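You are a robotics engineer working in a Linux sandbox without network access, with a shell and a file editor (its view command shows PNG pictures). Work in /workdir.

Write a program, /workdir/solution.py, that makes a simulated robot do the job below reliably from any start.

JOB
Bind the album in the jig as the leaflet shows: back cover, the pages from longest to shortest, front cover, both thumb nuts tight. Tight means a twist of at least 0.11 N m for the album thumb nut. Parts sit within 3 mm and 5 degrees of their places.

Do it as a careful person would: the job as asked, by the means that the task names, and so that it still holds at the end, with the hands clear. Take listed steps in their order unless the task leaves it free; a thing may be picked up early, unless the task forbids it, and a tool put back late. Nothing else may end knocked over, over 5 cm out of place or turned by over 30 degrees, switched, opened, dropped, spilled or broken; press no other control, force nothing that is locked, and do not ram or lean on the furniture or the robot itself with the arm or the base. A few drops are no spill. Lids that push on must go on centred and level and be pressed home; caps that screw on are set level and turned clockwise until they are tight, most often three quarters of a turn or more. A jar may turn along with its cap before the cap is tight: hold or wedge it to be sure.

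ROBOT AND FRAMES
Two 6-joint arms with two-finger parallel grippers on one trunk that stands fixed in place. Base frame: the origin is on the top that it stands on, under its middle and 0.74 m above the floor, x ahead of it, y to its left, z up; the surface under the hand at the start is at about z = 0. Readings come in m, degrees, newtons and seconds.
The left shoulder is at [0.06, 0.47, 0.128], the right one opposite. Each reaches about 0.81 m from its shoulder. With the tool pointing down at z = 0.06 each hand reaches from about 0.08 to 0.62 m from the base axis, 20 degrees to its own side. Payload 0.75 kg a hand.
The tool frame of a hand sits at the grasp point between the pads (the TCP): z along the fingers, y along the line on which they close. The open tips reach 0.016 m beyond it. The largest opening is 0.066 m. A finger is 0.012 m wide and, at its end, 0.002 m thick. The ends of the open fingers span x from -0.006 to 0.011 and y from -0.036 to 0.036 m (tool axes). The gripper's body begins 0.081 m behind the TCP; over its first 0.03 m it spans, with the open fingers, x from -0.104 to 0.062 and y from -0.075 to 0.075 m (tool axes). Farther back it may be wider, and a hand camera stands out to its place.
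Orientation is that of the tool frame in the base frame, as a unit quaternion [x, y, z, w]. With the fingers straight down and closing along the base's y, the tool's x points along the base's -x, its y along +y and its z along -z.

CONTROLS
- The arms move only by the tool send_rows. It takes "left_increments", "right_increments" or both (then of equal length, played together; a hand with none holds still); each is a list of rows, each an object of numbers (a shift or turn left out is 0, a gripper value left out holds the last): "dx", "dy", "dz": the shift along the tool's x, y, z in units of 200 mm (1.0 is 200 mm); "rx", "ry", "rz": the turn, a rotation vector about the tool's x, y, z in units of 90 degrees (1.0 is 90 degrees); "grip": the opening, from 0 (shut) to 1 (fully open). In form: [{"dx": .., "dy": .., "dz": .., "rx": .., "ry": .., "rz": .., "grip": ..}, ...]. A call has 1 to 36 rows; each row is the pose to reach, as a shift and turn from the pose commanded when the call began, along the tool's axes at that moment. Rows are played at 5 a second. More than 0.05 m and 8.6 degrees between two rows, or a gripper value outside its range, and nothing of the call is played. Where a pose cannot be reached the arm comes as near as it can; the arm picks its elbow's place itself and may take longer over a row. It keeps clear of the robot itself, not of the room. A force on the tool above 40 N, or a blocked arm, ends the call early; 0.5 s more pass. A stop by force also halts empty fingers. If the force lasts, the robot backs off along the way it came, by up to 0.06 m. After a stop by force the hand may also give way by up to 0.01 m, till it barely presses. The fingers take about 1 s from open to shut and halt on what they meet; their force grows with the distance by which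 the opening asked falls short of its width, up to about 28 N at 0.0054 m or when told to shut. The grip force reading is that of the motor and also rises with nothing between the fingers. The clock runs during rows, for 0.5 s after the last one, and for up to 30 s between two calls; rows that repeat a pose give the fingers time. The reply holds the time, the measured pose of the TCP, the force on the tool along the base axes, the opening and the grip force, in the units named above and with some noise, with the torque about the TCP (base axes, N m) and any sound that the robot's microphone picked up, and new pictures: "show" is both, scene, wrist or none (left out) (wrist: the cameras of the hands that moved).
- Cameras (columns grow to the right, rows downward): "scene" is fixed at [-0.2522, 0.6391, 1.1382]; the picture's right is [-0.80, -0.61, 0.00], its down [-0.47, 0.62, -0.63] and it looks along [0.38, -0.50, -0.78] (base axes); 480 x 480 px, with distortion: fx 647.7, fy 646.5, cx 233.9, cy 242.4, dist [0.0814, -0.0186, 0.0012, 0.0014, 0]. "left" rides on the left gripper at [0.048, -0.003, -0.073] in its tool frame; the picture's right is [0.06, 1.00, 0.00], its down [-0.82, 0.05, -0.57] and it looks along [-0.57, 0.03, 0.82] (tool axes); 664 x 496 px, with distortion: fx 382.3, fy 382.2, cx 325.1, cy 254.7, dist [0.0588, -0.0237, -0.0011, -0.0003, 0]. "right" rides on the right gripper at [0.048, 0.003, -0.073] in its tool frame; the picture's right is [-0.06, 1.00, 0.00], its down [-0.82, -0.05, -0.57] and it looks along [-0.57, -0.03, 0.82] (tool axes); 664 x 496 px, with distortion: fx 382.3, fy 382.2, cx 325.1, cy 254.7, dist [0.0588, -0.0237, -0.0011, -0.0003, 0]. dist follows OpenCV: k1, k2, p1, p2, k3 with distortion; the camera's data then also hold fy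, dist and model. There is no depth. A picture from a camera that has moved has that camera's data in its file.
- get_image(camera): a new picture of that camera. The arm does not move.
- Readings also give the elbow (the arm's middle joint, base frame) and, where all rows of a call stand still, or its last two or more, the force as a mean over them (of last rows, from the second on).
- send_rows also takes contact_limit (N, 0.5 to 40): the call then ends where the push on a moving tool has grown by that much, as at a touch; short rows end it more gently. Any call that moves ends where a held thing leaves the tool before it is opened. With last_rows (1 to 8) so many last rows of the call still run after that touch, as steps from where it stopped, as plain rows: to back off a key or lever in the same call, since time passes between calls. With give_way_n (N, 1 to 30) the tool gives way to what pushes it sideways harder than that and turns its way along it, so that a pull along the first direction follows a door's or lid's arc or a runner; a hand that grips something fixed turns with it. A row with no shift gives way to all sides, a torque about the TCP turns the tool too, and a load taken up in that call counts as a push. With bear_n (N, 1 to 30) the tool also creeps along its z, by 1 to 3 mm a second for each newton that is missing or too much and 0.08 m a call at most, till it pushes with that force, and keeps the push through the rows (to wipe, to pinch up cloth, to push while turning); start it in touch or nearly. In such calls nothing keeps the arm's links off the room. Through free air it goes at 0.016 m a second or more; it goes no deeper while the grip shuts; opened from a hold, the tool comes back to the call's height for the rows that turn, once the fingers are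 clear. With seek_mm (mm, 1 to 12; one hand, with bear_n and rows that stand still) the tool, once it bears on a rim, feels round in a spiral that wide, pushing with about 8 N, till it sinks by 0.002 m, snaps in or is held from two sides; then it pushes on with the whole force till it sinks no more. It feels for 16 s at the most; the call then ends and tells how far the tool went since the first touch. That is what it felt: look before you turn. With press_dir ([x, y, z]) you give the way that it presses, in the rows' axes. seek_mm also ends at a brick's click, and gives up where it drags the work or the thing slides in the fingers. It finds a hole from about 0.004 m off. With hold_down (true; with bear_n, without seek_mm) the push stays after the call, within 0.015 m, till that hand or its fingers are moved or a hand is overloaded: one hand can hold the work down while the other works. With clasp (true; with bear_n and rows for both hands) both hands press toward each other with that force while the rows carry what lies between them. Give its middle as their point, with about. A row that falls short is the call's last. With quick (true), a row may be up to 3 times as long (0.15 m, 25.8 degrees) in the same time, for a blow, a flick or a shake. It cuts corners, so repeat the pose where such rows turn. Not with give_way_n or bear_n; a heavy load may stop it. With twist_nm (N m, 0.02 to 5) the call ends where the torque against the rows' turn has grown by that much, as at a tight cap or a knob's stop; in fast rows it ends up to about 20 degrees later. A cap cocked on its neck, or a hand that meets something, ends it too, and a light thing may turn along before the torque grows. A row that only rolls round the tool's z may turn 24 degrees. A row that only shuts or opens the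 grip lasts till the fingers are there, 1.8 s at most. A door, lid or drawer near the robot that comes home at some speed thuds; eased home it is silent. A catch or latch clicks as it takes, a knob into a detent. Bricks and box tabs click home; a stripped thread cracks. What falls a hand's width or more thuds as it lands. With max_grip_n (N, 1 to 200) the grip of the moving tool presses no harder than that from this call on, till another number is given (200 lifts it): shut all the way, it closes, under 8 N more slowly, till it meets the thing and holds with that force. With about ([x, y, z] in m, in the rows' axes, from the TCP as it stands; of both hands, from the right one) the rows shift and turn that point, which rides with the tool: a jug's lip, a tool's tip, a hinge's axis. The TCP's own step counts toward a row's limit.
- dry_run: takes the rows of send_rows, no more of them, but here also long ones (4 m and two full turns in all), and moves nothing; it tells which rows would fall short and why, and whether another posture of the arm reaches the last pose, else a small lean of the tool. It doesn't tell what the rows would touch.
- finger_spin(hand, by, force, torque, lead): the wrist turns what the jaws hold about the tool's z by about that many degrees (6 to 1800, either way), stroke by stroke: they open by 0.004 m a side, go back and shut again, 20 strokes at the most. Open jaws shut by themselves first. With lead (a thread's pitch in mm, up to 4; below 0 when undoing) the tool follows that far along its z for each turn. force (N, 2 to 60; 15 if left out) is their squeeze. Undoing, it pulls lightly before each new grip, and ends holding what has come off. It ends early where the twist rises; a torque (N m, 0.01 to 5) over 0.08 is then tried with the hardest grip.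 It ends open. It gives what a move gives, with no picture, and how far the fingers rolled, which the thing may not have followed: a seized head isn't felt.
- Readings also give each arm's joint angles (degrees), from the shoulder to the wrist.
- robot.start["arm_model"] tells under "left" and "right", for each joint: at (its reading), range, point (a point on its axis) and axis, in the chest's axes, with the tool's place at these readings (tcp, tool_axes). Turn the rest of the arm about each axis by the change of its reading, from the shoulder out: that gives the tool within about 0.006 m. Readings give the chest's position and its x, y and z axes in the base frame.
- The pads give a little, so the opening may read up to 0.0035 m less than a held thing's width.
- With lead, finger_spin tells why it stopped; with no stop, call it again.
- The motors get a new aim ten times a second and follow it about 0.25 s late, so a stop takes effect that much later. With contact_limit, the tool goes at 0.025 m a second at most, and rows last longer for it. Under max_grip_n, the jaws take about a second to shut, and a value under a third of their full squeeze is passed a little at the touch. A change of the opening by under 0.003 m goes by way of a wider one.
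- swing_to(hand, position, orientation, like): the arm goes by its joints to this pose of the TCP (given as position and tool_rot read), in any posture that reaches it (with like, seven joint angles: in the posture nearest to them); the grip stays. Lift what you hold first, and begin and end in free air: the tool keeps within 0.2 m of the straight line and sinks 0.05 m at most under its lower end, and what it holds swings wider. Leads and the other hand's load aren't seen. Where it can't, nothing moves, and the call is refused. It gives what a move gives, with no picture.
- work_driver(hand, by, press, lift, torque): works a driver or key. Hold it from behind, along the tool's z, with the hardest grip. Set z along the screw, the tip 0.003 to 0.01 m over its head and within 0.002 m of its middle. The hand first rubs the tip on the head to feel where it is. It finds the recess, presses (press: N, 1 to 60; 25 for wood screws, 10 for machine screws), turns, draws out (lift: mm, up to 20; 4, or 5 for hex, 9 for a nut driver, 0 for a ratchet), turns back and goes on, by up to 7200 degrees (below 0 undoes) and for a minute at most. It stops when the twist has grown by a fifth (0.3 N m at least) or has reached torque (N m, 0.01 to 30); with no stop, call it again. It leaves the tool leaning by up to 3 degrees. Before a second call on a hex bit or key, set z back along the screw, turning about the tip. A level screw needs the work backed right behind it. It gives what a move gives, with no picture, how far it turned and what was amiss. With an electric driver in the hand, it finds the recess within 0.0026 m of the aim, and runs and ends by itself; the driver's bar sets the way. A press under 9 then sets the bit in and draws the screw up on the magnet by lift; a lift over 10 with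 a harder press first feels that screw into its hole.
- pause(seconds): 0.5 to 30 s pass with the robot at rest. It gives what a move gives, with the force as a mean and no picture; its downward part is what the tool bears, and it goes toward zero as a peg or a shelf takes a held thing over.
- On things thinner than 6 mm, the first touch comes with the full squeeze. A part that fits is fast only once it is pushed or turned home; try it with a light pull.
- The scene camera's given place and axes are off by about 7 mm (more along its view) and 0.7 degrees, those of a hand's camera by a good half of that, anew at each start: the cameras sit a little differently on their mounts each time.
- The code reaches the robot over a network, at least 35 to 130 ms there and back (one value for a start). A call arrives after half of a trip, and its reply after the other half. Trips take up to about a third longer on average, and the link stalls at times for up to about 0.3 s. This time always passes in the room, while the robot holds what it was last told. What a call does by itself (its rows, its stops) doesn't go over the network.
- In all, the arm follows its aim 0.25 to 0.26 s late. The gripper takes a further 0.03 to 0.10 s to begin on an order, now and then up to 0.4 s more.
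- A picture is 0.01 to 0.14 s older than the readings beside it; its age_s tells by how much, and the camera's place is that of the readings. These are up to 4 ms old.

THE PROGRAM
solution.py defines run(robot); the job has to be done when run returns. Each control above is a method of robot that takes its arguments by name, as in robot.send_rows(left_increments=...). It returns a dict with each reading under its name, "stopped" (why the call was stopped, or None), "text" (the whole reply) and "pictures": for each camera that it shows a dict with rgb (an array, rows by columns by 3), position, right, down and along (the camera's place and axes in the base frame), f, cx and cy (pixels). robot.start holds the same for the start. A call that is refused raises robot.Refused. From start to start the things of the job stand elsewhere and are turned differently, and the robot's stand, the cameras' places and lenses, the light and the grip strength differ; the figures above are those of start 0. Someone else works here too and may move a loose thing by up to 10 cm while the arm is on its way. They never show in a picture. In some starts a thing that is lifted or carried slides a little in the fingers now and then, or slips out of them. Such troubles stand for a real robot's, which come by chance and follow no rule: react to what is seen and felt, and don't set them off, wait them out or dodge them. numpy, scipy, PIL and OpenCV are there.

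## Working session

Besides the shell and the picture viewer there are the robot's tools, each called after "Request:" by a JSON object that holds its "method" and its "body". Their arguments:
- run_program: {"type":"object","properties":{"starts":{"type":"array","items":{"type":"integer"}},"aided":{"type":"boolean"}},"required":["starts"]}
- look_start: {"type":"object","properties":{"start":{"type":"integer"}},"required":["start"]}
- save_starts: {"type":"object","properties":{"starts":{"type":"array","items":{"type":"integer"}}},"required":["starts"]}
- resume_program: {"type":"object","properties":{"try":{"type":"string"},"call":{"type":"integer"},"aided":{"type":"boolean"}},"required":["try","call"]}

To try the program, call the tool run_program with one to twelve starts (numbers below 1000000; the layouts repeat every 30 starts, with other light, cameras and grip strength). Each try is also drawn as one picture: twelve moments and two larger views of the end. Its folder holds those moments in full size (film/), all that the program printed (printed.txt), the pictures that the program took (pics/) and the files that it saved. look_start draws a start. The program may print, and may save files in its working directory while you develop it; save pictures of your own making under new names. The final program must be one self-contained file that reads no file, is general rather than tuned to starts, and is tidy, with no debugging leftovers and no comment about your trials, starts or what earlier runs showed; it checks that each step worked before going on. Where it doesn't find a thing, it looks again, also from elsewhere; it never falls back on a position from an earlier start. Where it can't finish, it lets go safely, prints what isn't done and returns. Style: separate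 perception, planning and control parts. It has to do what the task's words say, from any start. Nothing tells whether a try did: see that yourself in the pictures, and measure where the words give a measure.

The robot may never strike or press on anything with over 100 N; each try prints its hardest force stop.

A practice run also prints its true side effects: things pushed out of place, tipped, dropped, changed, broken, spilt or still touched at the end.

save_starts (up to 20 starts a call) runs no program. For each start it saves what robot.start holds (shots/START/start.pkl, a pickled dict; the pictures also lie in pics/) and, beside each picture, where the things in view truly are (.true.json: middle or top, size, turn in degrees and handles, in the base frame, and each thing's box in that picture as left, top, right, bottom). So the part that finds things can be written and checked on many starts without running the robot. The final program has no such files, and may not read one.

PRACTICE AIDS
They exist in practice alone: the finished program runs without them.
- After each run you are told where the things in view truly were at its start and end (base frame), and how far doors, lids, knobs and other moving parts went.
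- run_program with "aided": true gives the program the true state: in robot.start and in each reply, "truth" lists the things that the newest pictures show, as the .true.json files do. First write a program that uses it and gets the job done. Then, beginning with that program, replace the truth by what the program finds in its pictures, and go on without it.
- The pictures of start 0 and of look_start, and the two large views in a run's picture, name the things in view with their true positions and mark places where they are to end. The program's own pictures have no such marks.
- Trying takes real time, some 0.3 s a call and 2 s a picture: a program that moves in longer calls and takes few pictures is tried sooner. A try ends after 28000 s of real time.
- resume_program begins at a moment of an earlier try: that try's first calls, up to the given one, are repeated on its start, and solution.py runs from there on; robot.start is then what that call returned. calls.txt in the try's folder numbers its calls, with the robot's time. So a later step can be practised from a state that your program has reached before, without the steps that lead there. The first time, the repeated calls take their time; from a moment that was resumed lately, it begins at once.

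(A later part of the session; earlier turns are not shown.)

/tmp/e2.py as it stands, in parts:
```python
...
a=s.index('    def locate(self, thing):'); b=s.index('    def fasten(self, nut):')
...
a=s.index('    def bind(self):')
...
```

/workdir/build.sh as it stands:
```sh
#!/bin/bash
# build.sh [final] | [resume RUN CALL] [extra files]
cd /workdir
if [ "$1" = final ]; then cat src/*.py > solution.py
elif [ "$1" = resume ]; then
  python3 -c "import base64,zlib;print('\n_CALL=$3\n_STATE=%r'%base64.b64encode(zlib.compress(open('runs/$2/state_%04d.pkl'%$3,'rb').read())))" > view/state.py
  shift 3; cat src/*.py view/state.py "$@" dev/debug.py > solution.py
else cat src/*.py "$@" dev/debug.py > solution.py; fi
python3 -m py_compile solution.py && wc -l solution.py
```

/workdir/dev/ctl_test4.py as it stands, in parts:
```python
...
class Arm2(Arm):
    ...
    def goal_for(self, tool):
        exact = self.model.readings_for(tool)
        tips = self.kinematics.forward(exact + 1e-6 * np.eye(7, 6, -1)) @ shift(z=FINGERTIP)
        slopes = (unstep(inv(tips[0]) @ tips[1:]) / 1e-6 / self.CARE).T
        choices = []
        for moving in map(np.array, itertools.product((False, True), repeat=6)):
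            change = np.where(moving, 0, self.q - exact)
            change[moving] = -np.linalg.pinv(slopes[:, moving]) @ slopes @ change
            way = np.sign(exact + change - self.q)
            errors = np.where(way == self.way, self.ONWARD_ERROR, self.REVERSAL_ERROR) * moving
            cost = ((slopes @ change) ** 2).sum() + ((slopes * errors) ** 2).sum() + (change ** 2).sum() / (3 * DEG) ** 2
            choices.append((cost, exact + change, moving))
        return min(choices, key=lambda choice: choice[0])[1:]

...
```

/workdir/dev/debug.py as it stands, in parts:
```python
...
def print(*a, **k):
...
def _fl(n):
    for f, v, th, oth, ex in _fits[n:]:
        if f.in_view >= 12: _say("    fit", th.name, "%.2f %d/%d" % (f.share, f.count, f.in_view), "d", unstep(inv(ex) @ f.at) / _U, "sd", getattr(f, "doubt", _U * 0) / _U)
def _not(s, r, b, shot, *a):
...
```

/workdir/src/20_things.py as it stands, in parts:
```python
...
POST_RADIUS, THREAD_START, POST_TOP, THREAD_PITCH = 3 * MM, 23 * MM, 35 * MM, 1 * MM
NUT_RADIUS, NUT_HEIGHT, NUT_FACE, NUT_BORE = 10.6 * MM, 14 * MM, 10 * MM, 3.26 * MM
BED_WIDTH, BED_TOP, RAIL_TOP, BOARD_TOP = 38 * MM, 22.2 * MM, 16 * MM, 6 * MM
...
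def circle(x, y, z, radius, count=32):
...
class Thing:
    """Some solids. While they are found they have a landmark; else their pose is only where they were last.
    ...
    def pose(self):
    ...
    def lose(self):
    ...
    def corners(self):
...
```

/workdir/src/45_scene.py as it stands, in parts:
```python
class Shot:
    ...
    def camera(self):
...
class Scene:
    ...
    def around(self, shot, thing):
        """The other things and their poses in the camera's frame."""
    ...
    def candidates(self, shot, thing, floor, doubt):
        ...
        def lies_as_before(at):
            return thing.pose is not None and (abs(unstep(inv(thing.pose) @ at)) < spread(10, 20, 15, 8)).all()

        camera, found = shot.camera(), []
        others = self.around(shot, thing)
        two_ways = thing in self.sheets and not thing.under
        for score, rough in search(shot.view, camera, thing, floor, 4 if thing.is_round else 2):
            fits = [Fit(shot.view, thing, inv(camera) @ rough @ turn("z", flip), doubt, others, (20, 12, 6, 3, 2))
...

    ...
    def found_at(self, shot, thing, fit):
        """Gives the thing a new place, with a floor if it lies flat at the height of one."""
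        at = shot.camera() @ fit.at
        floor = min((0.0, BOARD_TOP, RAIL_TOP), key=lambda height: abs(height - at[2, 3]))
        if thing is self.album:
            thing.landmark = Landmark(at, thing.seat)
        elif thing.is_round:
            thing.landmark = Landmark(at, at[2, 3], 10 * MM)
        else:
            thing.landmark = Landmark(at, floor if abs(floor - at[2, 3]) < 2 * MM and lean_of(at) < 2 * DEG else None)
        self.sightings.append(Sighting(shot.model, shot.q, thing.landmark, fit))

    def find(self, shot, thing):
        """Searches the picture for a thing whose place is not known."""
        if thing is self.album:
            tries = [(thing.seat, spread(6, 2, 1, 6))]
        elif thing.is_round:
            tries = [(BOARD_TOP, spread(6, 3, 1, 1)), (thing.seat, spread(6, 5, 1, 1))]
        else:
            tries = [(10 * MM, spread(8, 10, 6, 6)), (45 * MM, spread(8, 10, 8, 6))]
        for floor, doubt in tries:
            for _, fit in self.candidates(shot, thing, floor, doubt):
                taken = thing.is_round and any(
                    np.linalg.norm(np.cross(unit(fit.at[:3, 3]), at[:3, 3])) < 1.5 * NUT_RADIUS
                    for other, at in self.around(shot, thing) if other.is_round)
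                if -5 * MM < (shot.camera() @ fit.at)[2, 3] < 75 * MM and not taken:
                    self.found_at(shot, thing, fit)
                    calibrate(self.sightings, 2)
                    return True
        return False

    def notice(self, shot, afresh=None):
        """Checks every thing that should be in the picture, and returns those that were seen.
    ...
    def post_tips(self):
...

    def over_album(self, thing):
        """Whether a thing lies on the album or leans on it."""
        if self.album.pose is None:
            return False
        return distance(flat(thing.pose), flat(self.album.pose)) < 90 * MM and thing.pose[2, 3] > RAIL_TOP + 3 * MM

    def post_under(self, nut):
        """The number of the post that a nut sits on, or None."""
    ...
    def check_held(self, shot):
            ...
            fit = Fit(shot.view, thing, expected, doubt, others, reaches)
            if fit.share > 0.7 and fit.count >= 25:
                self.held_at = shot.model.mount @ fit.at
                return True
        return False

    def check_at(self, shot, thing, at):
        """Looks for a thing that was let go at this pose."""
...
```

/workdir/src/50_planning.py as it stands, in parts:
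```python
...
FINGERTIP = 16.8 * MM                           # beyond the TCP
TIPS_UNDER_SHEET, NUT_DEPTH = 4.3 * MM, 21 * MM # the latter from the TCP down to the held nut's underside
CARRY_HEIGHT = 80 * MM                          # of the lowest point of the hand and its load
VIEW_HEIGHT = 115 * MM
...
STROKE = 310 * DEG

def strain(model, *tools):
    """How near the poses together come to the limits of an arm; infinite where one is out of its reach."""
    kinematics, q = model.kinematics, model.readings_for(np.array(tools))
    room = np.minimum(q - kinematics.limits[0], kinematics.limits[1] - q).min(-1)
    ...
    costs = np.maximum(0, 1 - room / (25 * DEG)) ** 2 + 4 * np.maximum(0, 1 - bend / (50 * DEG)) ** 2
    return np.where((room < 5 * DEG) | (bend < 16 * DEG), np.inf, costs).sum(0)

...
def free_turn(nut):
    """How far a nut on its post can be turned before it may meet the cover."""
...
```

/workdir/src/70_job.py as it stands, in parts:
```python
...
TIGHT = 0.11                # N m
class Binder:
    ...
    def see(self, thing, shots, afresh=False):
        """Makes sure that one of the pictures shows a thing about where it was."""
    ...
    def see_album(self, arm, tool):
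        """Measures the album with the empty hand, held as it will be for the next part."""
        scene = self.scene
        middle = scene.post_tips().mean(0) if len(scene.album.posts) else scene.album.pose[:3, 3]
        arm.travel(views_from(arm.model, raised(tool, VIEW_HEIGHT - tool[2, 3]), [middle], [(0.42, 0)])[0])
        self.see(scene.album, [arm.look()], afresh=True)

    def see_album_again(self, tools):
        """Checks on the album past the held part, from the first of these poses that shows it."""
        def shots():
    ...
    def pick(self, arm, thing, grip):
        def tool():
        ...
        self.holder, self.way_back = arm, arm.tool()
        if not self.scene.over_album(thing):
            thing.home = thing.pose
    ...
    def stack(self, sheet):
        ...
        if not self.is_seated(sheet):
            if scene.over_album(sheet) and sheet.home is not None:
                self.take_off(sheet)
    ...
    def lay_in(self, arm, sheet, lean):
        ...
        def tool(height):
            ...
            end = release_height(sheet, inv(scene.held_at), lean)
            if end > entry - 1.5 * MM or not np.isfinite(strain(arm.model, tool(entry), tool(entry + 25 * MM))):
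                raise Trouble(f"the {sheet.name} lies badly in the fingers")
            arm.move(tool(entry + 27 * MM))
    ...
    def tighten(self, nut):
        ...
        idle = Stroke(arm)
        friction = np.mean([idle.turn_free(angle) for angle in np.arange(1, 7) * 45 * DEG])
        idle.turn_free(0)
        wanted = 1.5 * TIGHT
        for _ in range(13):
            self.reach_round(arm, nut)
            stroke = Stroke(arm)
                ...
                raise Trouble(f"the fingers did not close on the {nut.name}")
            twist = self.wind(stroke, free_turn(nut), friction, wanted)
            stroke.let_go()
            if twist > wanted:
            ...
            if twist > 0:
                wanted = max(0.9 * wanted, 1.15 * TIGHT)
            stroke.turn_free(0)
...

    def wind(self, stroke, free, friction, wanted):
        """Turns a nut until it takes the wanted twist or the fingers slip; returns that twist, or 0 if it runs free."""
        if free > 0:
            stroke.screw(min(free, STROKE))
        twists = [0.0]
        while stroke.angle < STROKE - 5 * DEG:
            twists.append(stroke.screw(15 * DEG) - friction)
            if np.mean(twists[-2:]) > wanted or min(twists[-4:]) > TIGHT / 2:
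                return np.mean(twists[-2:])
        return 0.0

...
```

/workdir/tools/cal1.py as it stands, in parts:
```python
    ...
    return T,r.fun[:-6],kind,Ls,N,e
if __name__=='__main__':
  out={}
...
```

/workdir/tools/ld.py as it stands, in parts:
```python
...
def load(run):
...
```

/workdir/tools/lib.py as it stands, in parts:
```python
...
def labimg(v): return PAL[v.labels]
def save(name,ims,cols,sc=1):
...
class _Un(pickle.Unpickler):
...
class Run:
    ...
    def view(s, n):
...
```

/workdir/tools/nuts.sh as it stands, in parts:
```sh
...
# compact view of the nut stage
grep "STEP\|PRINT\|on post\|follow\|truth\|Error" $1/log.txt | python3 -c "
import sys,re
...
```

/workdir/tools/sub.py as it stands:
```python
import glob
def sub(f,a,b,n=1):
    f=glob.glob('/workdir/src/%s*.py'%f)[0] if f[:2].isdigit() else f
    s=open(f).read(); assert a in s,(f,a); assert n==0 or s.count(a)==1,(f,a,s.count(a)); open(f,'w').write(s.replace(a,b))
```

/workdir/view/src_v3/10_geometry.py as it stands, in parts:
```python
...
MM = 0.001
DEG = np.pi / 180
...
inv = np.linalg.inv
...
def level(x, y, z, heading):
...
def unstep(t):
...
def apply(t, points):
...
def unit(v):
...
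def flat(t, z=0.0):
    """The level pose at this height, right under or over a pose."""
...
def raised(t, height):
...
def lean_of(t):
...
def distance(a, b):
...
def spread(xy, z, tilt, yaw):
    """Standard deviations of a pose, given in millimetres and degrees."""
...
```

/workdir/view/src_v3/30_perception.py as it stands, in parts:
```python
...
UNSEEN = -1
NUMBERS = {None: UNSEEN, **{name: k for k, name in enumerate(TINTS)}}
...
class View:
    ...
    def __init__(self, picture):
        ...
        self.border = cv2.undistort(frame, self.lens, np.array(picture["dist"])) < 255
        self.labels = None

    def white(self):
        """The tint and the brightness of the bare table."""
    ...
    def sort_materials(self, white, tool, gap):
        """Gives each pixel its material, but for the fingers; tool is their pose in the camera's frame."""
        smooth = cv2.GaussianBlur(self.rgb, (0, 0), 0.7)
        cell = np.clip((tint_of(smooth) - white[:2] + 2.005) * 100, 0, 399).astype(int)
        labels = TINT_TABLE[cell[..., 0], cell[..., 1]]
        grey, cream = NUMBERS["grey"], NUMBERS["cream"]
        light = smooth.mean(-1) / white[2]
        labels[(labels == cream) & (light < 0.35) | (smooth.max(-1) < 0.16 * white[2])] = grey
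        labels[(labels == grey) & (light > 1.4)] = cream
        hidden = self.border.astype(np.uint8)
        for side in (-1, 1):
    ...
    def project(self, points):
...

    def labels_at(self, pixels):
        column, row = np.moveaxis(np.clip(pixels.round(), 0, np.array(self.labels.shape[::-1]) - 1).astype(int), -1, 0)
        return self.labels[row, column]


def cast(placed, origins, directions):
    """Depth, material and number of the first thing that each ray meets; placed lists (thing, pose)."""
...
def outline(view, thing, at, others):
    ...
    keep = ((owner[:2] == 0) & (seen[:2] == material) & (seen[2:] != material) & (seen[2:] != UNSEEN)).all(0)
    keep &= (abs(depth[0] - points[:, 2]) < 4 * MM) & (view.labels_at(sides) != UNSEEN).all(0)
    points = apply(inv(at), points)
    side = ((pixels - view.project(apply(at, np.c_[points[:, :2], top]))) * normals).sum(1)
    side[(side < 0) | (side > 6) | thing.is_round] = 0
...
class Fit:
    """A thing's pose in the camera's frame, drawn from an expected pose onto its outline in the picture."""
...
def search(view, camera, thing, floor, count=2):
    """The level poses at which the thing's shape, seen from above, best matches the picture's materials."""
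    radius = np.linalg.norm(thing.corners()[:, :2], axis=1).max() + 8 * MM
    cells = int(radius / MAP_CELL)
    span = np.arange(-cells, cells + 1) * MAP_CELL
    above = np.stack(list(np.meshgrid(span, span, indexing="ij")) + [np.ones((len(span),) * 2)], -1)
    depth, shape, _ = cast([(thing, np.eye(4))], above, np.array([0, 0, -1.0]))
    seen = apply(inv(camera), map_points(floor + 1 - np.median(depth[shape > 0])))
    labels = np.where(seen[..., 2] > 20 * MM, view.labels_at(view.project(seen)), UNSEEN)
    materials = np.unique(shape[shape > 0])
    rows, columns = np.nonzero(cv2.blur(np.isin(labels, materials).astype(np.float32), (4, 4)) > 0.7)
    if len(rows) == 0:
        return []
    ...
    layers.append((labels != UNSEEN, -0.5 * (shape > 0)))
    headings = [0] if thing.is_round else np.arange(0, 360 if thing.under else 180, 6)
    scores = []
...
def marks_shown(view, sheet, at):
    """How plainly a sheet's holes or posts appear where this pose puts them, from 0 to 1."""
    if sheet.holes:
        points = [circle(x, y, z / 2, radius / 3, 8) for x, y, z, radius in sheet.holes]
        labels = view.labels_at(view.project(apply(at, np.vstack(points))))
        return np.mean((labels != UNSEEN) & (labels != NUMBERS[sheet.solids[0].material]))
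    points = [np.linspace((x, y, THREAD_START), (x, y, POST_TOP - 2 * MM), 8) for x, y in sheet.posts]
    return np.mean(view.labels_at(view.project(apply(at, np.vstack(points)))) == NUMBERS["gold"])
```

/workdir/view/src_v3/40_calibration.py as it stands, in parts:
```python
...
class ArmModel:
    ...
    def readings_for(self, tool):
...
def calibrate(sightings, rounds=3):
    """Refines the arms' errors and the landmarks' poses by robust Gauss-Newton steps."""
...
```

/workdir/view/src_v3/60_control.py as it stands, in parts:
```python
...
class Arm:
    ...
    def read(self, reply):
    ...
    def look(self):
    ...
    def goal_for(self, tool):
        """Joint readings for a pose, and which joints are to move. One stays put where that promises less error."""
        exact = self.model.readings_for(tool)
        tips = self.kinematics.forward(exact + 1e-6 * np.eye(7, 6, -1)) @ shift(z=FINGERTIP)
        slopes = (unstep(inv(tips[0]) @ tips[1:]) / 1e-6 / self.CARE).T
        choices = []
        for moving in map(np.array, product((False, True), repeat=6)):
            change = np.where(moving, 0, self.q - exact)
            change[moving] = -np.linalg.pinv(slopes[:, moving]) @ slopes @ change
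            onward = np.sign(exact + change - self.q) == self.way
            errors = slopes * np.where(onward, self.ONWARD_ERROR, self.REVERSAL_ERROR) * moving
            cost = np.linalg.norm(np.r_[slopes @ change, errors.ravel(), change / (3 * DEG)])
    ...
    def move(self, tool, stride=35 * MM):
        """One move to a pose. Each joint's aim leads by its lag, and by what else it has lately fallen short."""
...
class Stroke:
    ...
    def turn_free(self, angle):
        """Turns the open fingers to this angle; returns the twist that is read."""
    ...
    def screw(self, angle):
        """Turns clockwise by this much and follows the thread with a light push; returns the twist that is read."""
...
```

```bash
cd /workdir && cat > view/e1.py <<'E'
exec(open('tools/sub.py').read())
# a. cream in deep shade or glare
sub('30','''        self.labels = None

''','''        self.labels, self.unsure = None, None

''')
sub('30','''        """Gives each pixel its material, but for the fingers; tool is their pose in the camera's frame."""
''','''        """Gives each pixel its material, but for the fingers; tool is their pose in the camera's frame.

        In deep shade and in glare it is unsure whether a pixel is cream."""
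''')
sub('30','''        labels[(labels == cream) & (light < 0.35) | (smooth.max(-1) < 0.16 * white[2])] = grey
        labels[(labels == grey) & (light > 1.4)] = cream
''','''        unsure = np.isin(labels, (cream, NUMBERS["wood"])) & (light < 0.5) | (smooth[..., :2].min(-1) > 235)
        labels[(labels == cream) & (light < 0.35) | (smooth.max(-1) < 0.16 * white[2])] = grey
        labels[(labels == grey) & (light > 1.4)] = cream
        self.unsure = unsure & (labels != cream)
''')
sub('30','''    def labels_at(self, pixels):
        column, row = np.moveaxis(np.clip(pixels.round(), 0, np.array(self.labels.shape[::-1]) - 1).astype(int), -1, 0)
        return self.labels[row, column]
''','''    def labels_at(self, pixels, sought=None):
        """The materials of some pixels; UNSEEN where it can't be told whether they are of the sought one."""
        column, row = np.moveaxis(np.clip(pixels.round(), 0, np.array(self.labels.shape[::-1]) - 1).astype(int), -1, 0)
        return np.where(self.unsure[row, column] & (sought == NUMBERS["cream"]), UNSEEN, self.labels[row, column])
''')
sub('30','''    keep &= (abs(depth[0] - points[:, 2]) < 4 * MM) & (view.labels_at(sides) != UNSEEN).all(0)
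''','''    keep &= (abs(depth[0] - points[:, 2]) < 4 * MM) & (view.labels_at(sides) != UNSEEN).all(0)
    keep &= view.labels_at(sides[1], material) != UNSEEN
''')
# b. album search
sub('30','''    radius = np.linalg.norm(thing.corners()[:, :2], axis=1).max() + 8 * MM
''','''    bare = Thing(thing.name, thing.solids)
    radius = np.linalg.norm(bare.corners()[:, :2], axis=1).max() + 8 * MM
''')
sub('30','''cast([(thing, np.eye(4))], above''','''cast([(bare, np.eye(4))], above''')
sub('30','''    labels = np.where(seen[..., 2] > 20 * MM, view.labels_at(view.project(seen)), UNSEEN)
    materials = np.unique(shape[shape > 0])
''','''    materials = np.unique(shape[shape > 0])
    labels = np.where(seen[..., 2] > 20 * MM, view.labels_at(view.project(seen), materials[0]), UNSEEN)
''')
sub('30','''np.arange(0, 360 if thing.under else 180, 6)''','''np.arange(0, 180, 6)''')
sub('30','''    """How plainly a sheet's holes or posts appear where this pose puts them, from 0 to 1."""
    if sheet.holes:
        points = [circle(x, y, z / 2, radius / 3, 8) for x, y, z, radius in sheet.holes]
        labels = view.labels_at(view.project(apply(at, np.vstack(points))))
        return np.mean((labels != UNSEEN) & (labels != NUMBERS[sheet.solids[0].material]))
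    points = [np.linspace((x, y, THREAD_START), (x, y, POST_TOP - 2 * MM), 8) for x, y in sheet.posts]
    return np.mean(view.labels_at(view.project(apply(at, np.vstack(points)))) == NUMBERS["gold"])
''','''    """How plainly a sheet's posts, its holes or the longer sheet under it appear where this pose puts them, 0 to 1."""
    def labels(*points):
        return view.labels_at(view.project(apply(at, np.vstack(points))))

    if not sheet.holes:
        posts = [np.linspace((x, y, THREAD_START), (x, y, POST_TOP - 2 * MM), 8) for x, y in sheet.posts]
        return np.mean(labels(*posts) == NUMBERS["gold"])
    if sheet.under:
        x = sheet.solids[0].points[:, 0].max() + 5 * MM
        return np.mean(labels(np.linspace((x, -20 * MM, 0), (x, 20 * MM, 0), 16)) == NUMBERS[sheet.under[0].material])
    holes = labels(*[circle(x, y, z / 2, radius / 3, 8) for x, y, z, radius in sheet.holes])
    return np.mean((holes != UNSEEN) & (holes != NUMBERS[sheet.solids[0].material]))
''')
sub('45','''        two_ways = thing in self.sheets and not thing.under
''','''        two_ways = thing in self.sheets
''')
# h. nuts
sub('45','''                taken = thing.is_round and any(
                    np.linalg.norm(np.cross(unit(fit.at[:3, 3]), at[:3, 3])) < 1.5 * NUT_RADIUS
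                    for other, at in self.around(shot, thing) if other.is_round)
                if -5 * MM < (shot.camera() @ fit.at)[2, 3] < 75 * MM and not taken:
                    self.found_at(shot, thing, fit)
                    calibrate(self.sightings, 2)
                    return True
        return False
''','''                at = shot.camera() @ fit.at
                if -5 * MM < at[2, 3] < 75 * MM and (not thing.is_round or self.may_be_nut(shot, thing, at)):
                    self.found_at(shot, thing, fit)
                    calibrate(self.sightings, 2)
                    return True
        return False

    def may_be_nut(self, shot, nut, at):
        """Whether something round at this pose neither floats in the air nor is the other nut."""
        other = self.nuts[1 - self.nuts.index(nut)]
        if at[2, 3] > RAIL_TOP + 10 * MM and not self.over_album(at):
            return False
        if other is self.held:
            place = shot.model.tool(shot.q) @ self.held_at
        elif other.landmark or other in self.on_post:
            place = other.pose
        else:
            return True
        sight, other_sight = [(point - shot.camera())[:3, 3] for point in (at, place)]
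        return np.linalg.norm(np.cross(unit(sight), other_sight)) > 1.5 * NUT_RADIUS
''')
sub('45','''    def over_album(self, thing):
        """Whether a thing lies on the album or leans on it."""
        if self.album.pose is None:
            return False
        return distance(flat(thing.pose), flat(self.album.pose)) < 90 * MM and thing.pose[2, 3] > RAIL_TOP + 3 * MM
''','''    def over_album(self, at):
        """Whether a thing at this pose lies on the album or leans on it."""
        if self.album.pose is None:
            return False
        return distance(flat(at), flat(self.album.pose)) < 90 * MM and at[2, 3] > RAIL_TOP + 3 * MM
''')
sub('70','self.scene.over_album(thing)','self.scene.over_album(thing.pose)')
sub('70','scene.over_album(sheet)','scene.over_album(sheet.pose)')
# f
sub('45','''            if fit.share > 0.7 and fit.count >= 25:
                self.held_at''','''            if fit.share > 0.7 and fit.count >= 25 and lean_of(inv(expected) @ fit.at) < 35 * DEG:
                self.held_at''')
# c
sub('70','''        scene = self.scene
        shot = arm.look()
        nut.lose()
        self.see(scene.album, [shot])
        if not scene.check_at(shot, nut, level(*scene.post_tips()[scene.on_post[nut]][:2], nut.seat + 3 * MM, 0)):
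            del scene.on_post[nut]
''','''        scene, shot = self.scene, arm.look()
        if nut not in scene.notice(shot, nut):
            nut.lose()
            scene.check_at(shot, nut, level(*scene.post_tips()[scene.on_post[nut]][:2], nut.seat + 3 * MM, 0))
        if scene.post_under(nut) != scene.on_post[nut]:
            del scene.on_post[nut]
''')
# d
sub('60','''        """Joint readings for a pose, and which joints are to move. One stays put where that promises less error."""
        exact = self.model.readings_for(tool)
''','''        """Joint readings for a pose, and which joints are to move.

        A joint stays put where that promises less error, unless it has to turn that way for going down anyhow."""
        exact = self.model.readings_for(tool)
        down = self.model.readings_for(raised(tool, -10 * MM)) - exact
''')
sub('60','''            onward = np.sign(exact + change - self.q) == self.way
''','''            way = np.sign(exact + change - self.q)
            onward = (way == self.way) | (way * down > 0.1 * DEG)
''')
# e
sub('50','''def strain(model, *tools):
    """How near the poses together come to the limits of an arm; infinite where one is out of its reach."""
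''','''def strain(model, *tools, reserve=1.0):
    """How near the poses together come to the limits of an arm; infinite where one leaves too little reserve."""
''')
sub('50','''(room < 5 * DEG) | (bend < 16 * DEG)''','''(room < 5 * DEG * reserve) | (bend < 16 * DEG * reserve)''')
sub('50','''TIPS_UNDER_SHEET, NUT_DEPTH = 4.3 * MM, 21 * MM # the latter from the TCP down to the held nut's underside
''','''TIPS_UNDER_SHEET = 4.3 * MM
NUT_DEPTH = 21 * MM                             # from the TCP down to the held nut's underside
''')
sub('70','''            if end > entry - 1.5 * MM or not np.isfinite(strain(arm.model, tool(entry), tool(entry + 25 * MM))):
''','''            if end > entry - 1.5 * MM or np.isinf(strain(arm.model, tool(entry), tool(entry + 20 * MM), reserve=0.5)):
''')
# g
sub('70','''        friction = np.mean([idle.turn_free(angle) for angle in np.arange(1, 7) * 45 * DEG])
        idle.turn_free(0)
        wanted = 1.5 * TIGHT
        for _ in range(13):
''','''        friction = [idle.turn_free(angle) for angle in np.arange(1, 6) * 50 * DEG]
        idle.turn_free(0)
        wanted = 1.8 * TIGHT
        for _ in range(16):
''')
sub('70','''            twist = self.wind(stroke, free_turn(nut), friction, wanted)
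''','''            if free_turn(nut) > 0:
                friction.append(stroke.screw(min(free_turn(nut), STROKE)))
            twist = self.wind(stroke, np.median(friction), wanted)
''')
sub('70','max(0.9 * wanted, 1.15 * TIGHT)','max(0.9 * wanted, 1.1 * TIGHT)')
sub('70','''    def wind(self, stroke, free, friction, wanted):
''','''    def wind(self, stroke, friction, wanted):
''')
sub('70','''        if free > 0:
            stroke.screw(min(free, STROKE))
''','')
sub('70','''            if np.mean(twists[-2:]) > wanted or min(twists[-4:]) > TIGHT / 2:
                return np.mean(twists[-2:])
''','''            twist = max(np.mean(twists[-2:]), 0.75 * twists[-1])
            if twist > wanted or min(twists[-4:]) > TIGHT / 2:
                return twist
''')
E
cp -r src view/src_v4 && python3 view/e1.py && cat > view/t2.py <<'E'
exec(open('tools/lib.py').read())
ims=[]
for tag,n in (('61',72),('65',85),('68',105),('63',88),('62',116),('86',104),('67',103),('67',109)):
    r=Run('032_start'+tag); v=r.view(n); l=labimg(v); l[v.unsure&(v.labels>=0)]=(0,200,200); ims+= [v.rgb.astype(np.uint8), l]
save('view/m.png',ims,4,0.6)
E
python3 view/t2.py
```

```text
(no output)
```

View /workdir/view/m.png

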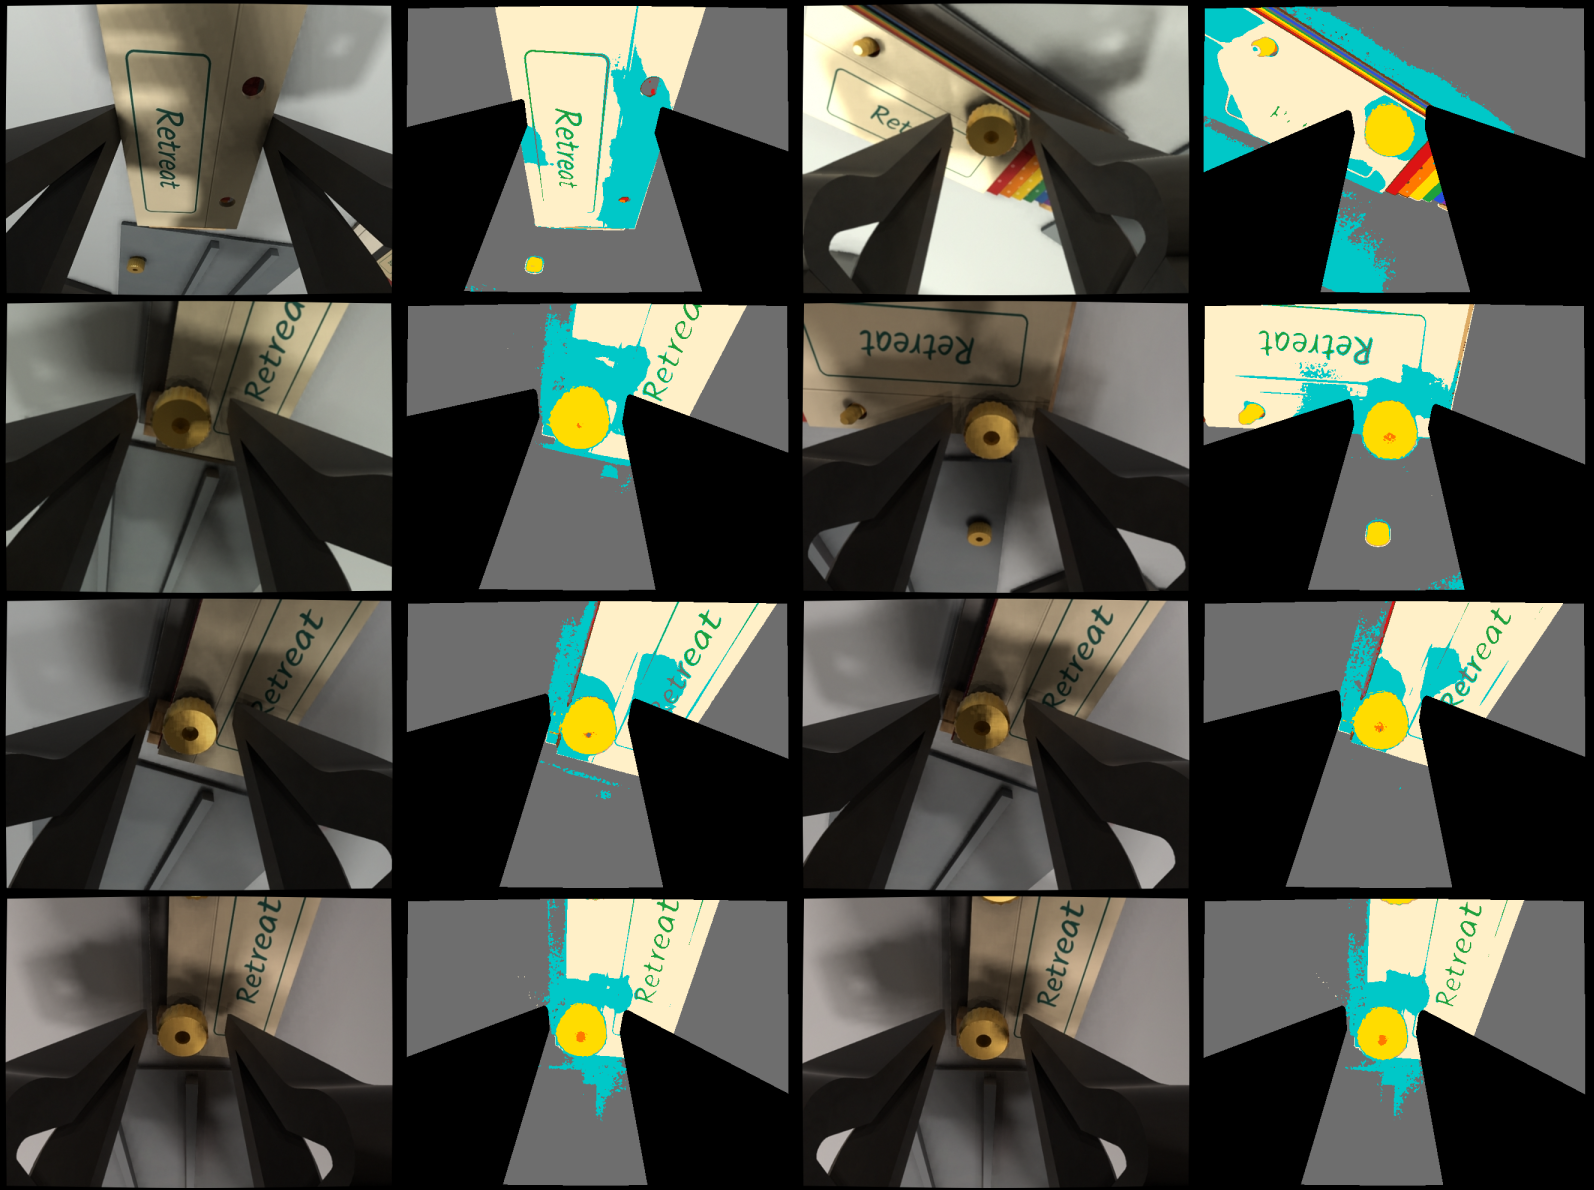

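```bash
cd /workdir && cat > view/t3.py <<'E'
exec(open('tools/lib.py').read())
import re
def steps(r):
    L=open(r.R+'/log.txt').read()
    return [(int(m[1]),int(m[2]),m[3]) for m in re.finditer(r'c(\d+) p(\d+)\] STEP (.*)',L)]
def state_before(r,n):
    S=steps(r); k=max(i for i,s in enumerate(S) if s[1]<n); return _Un(open(r.R+'/state_%04d.pkl'%S[k][0],'rb')).load(),S[k]
U=spread(1,1,1,1)
if __name__=='__main__':
  for tag,ns in (('65',[85]),('68',[105]),('63',[88]),('62',[116]),('86',[104]),('67',[103,109,115,121])):
    r=Run('032_start'+tag)
    for n in ns:
        b,S=state_before(r,n); sc=b.scene; sh=r.shot(n,b); a=sc.album
        f=Fit(sh.view,a,inv(sh.camera())@a.pose,spread(4,2,1,3),sc.around(sh,a))
        print(tag,n,S,'%.2f %d/%d'%(f.share,f.count,f.in_view),unstep(inv(a.pose)@sh.camera()@f.at)/U,[t.name for t in sc.notice(sh,b.to_do[0])],a.landmark is not None)
  for tag,ns in (('63',[89,90,91,92]),('62',[117,118]),('86',[105]),('65',[86,87,88])):
    r=Run('032_start'+tag)
    for n in ns:
        b,S=state_before(r,n); sc=b.scene; sh=r.shot(n,b); a=sc.album; p=a.pose; a.lose(); a.last_pose=None
        print(tag,n,[round(s,2) for s,_ in search(sh.view,sh.camera(),a,a.seat)],sc.find(sh,a) and unstep(inv(p)@a.pose)/U)
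E
python3 view/t3.py
cat > view/t4.py <<'E'
exec(open('view/t3.py').read().split("if __name__")[0])
for tag in '61 62 63 64 65 66 67 68 69 70 78 86'.split():
    r=Run('032_start'+tag); out=[]
    for c,p,name in steps(r)[:10]:
        b=_Un(open(r.R+'/state_%04d.pkl'%c,'rb')).load(); sc=b.scene; a=sc.album
        if a.pose is None: continue
        sh=r.shot(p+1,b); P=a.pose; a.lose(); a.last_pose=None
        s=search(sh.view,sh.camera(),a,a.seat)
        ok=sc.find(sh,a); d=unstep(inv(P)@a.pose)/U if ok else None
        out.append('%s %.2f %s'%(a.name[:3],s[0][0] if s else 0,'--' if not ok else 'ok' if abs(d).max()<3 else 'BAD%s'%d.round()))
    print(tag,' | '.join(out))
E
python3 view/t4.py
```

```text
65 85 (434, 83, 'first thumb nut') 0.99 80/81 [ 0.84 -0.19 -0.02  0.1   0.63  0.1 ] ['front cover', 'first thumb nut'] True
68 105 (607, 103, 'second thumb nut') 1.00 47/48 [-0.1  -0.33  0.01 -0.1   0.07  0.07] ['front cover', 'second thumb nut'] True
63 88 (420, 83, 'first thumb nut') 1.00 37/33 [-1.4   0.49 -0.92  0.04 -0.12 -0.33] ['front cover', 'first thumb nut', 'second thumb nut'] True
62 116 (596, 106, 'second thumb nut') 0.97 60/64 [ 0.39 -0.15 -0.38  0.12  0.23 -0.48] ['front cover', 'second thumb nut'] True
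86 104 (582, 101, 'second thumb nut') 0.98 60/74 [ 0.06 -0.57  0.24  0.07  0.48 -0.05] ['front cover', 'second thumb nut'] True
67 103 (581, 100, 'second thumb nut') 0.98 58/59 [-0.   -0.02 -0.25  0.02  0.15 -0.1 ] ['front cover', 'second thumb nut'] True
67 109 (621, 107, 'second thumb nut') 0.72 68/95 [ 0.23  0.55 -0.06  0.16 -0.05 -0.02] ['front cover'] True
67 115 (657, 113, 'second thumb nut') 0.74 67/92 [ 0.33  0.51 -0.23 -0.11  0.18 -0.09] ['front cover'] True
67 121 (694, 119, 'second thumb nut') 0.73 66/92 [ 0.26  0.38 -0.03 -0.05  0.04  0.19] ['front cover'] True
63 89 [np.float64(0.82), np.float64(0.59)] [-1.39  0.04  0.03  0.    0.01 -0.6 ]
63 90 [np.float64(0.78), np.float64(0.57)] [-1.26 -0.47  0.01  0.   -0.   -0.62]
63 91 [np.float64(0.79), np.float64(0.72)] [-1.25  0.02  0.03  0.    0.01 -0.33]
63 92 [np.float64(0.64), np.float64(0.6)] False
62 117 [np.float64(0.74), np.float64(0.66)] [ 1.03 -0.26 -0.01 -0.01 -0.   -0.5 ]
62 118 [np.float64(0.68), np.float64(0.47)] [ 0.71 -0.25  0.01 -0.01 -0.01 -0.44]
86 105 [np.float64(0.76), np.float64(0.65)] [-0.72 -0.74  0.02  0.01 -0.01  0.24]
65 86 [np.float64(0.86), np.float64(0.64)] [ 0.43 -1.4  -0.   -0.    0.02 -0.03]
65 87 [np.float64(0.74), np.float64(0.56)] [ 0.92 -0.93  0.03 -0.01  0.02  0.01]
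65 88 [np.float64(0.85), np.float64(0.73)] [ 0.68 -1.53  0.    0.01  0.02 -0.02]
61 jig 0.70 ok | bac 0.84 ok | pur 0.94 ok | blu 0.81 ok | gre 0.94 ok | yel 0.96 ok | ora 0.85 ok | red 0.86 ok | red 0.00 -- | fro 0.76 ok
62 jig 0.72 ok | bac 0.84 ok | pur 0.54 -- | blu 0.90 ok | gre 0.96 ok | yel 0.96 ok | ora 0.85 ok | red 0.91 ok | fro 0.82 -- | fro 0.83 ok
63 jig 0.68 ok | bac 0.64 ok | pur 0.84 ok | blu 0.89 ok | gre 0.78 ok | yel 0.88 ok | ora 0.84 ok | red 0.87 ok | fro 0.87 ok | fro 0.68 ok
64 jig 0.77 ok | bac 0.50 ok | pur 0.54 -- | blu 0.84 ok | gre 0.94 ok | yel 0.69 -- | ora 0.84 ok | red 0.90 ok | fro 0.75 -- | fro 0.55 ok
65 jig 0.72 ok | bac 0.52 ok | pur 0.54 -- | blu 0.90 ok | gre 0.59 -- | yel 0.73 -- | ora 0.80 ok | red 0.86 ok | fro 0.72 -- | fro 0.66 ok
66 jig 0.75 ok | bac 0.83 ok | pur 0.55 -- | blu 0.88 ok | gre 0.87 ok | yel 0.93 ok | ora 0.84 ok | red 0.88 ok | fro 0.71 -- | fro 0.65 ok
67 jig 0.71 ok | bac 0.52 ok | pur 0.55 -- | blu 0.86 ok | gre 0.62 -- | yel 0.71 -- | ora 0.88 ok | red 0.90 ok | fro 0.77 -- | fro 0.62 ok
68 jig 0.60 ok | bac 0.90 ok | pur 0.54 -- | blu 0.86 ok | gre 0.93 ok | yel 0.70 -- | ora 0.72 -- | red 0.83 -- | fro 0.80 -- | fro 0.69 ok
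69 jig 0.72 ok | bac 0.87 ok | pur 0.90 ok | blu 0.82 ok | gre 0.90 ok | yel 0.93 ok | ora 0.80 ok | red 0.84 ok | fro 0.79 ok | fro 0.42 --
70 jig 0.65 ok | bac 0.48 ok | pur 0.50 -- | blu 0.79 ok | gre 0.78 ok | gre 0.00 -- | yel 0.67 -- | ora 0.78 ok | red 0.83 ok | fro 0.84 --
78 jig 0.72 ok | bac 0.80 ok | pur 0.92 ok | blu 0.90 ok | gre 0.93 ok | yel 0.93 ok | yel 0.00 -- | ora 0.84 ok | red 0.90 ok | fro 0.80 ok
86 jig 0.72 ok | bac 0.88 ok | pur 0.60 -- | blu 0.87 ok | gre 0.93 ok | yel 0.73 -- | ora 0.86 ok | red 0.89 ok | fro 0.82 -- | fro 0.61 ok
```

```bash
cd /workdir && cat > view/e2.py <<'E'
exec(open('tools/sub.py').read())
sub('45','''            return thing.pose is not None and (abs(unstep(inv(thing.pose) @ at)) < spread(10, 20, 15, 8)).all()
''','''            play = spread(120, 20, 15, 40) if thing is self.album else spread(10, 20, 15, 8)
            return thing.pose is not None and (abs(unstep(inv(thing.pose) @ at)) < play).all()
''')
E
python3 view/e2.py; awk 'length>120{print FILENAME": "FNR}' src/*.py; ./build.sh
```

```text
src/45_scene.py: 222
src/70_job.py: 209
1791 solution.py
```

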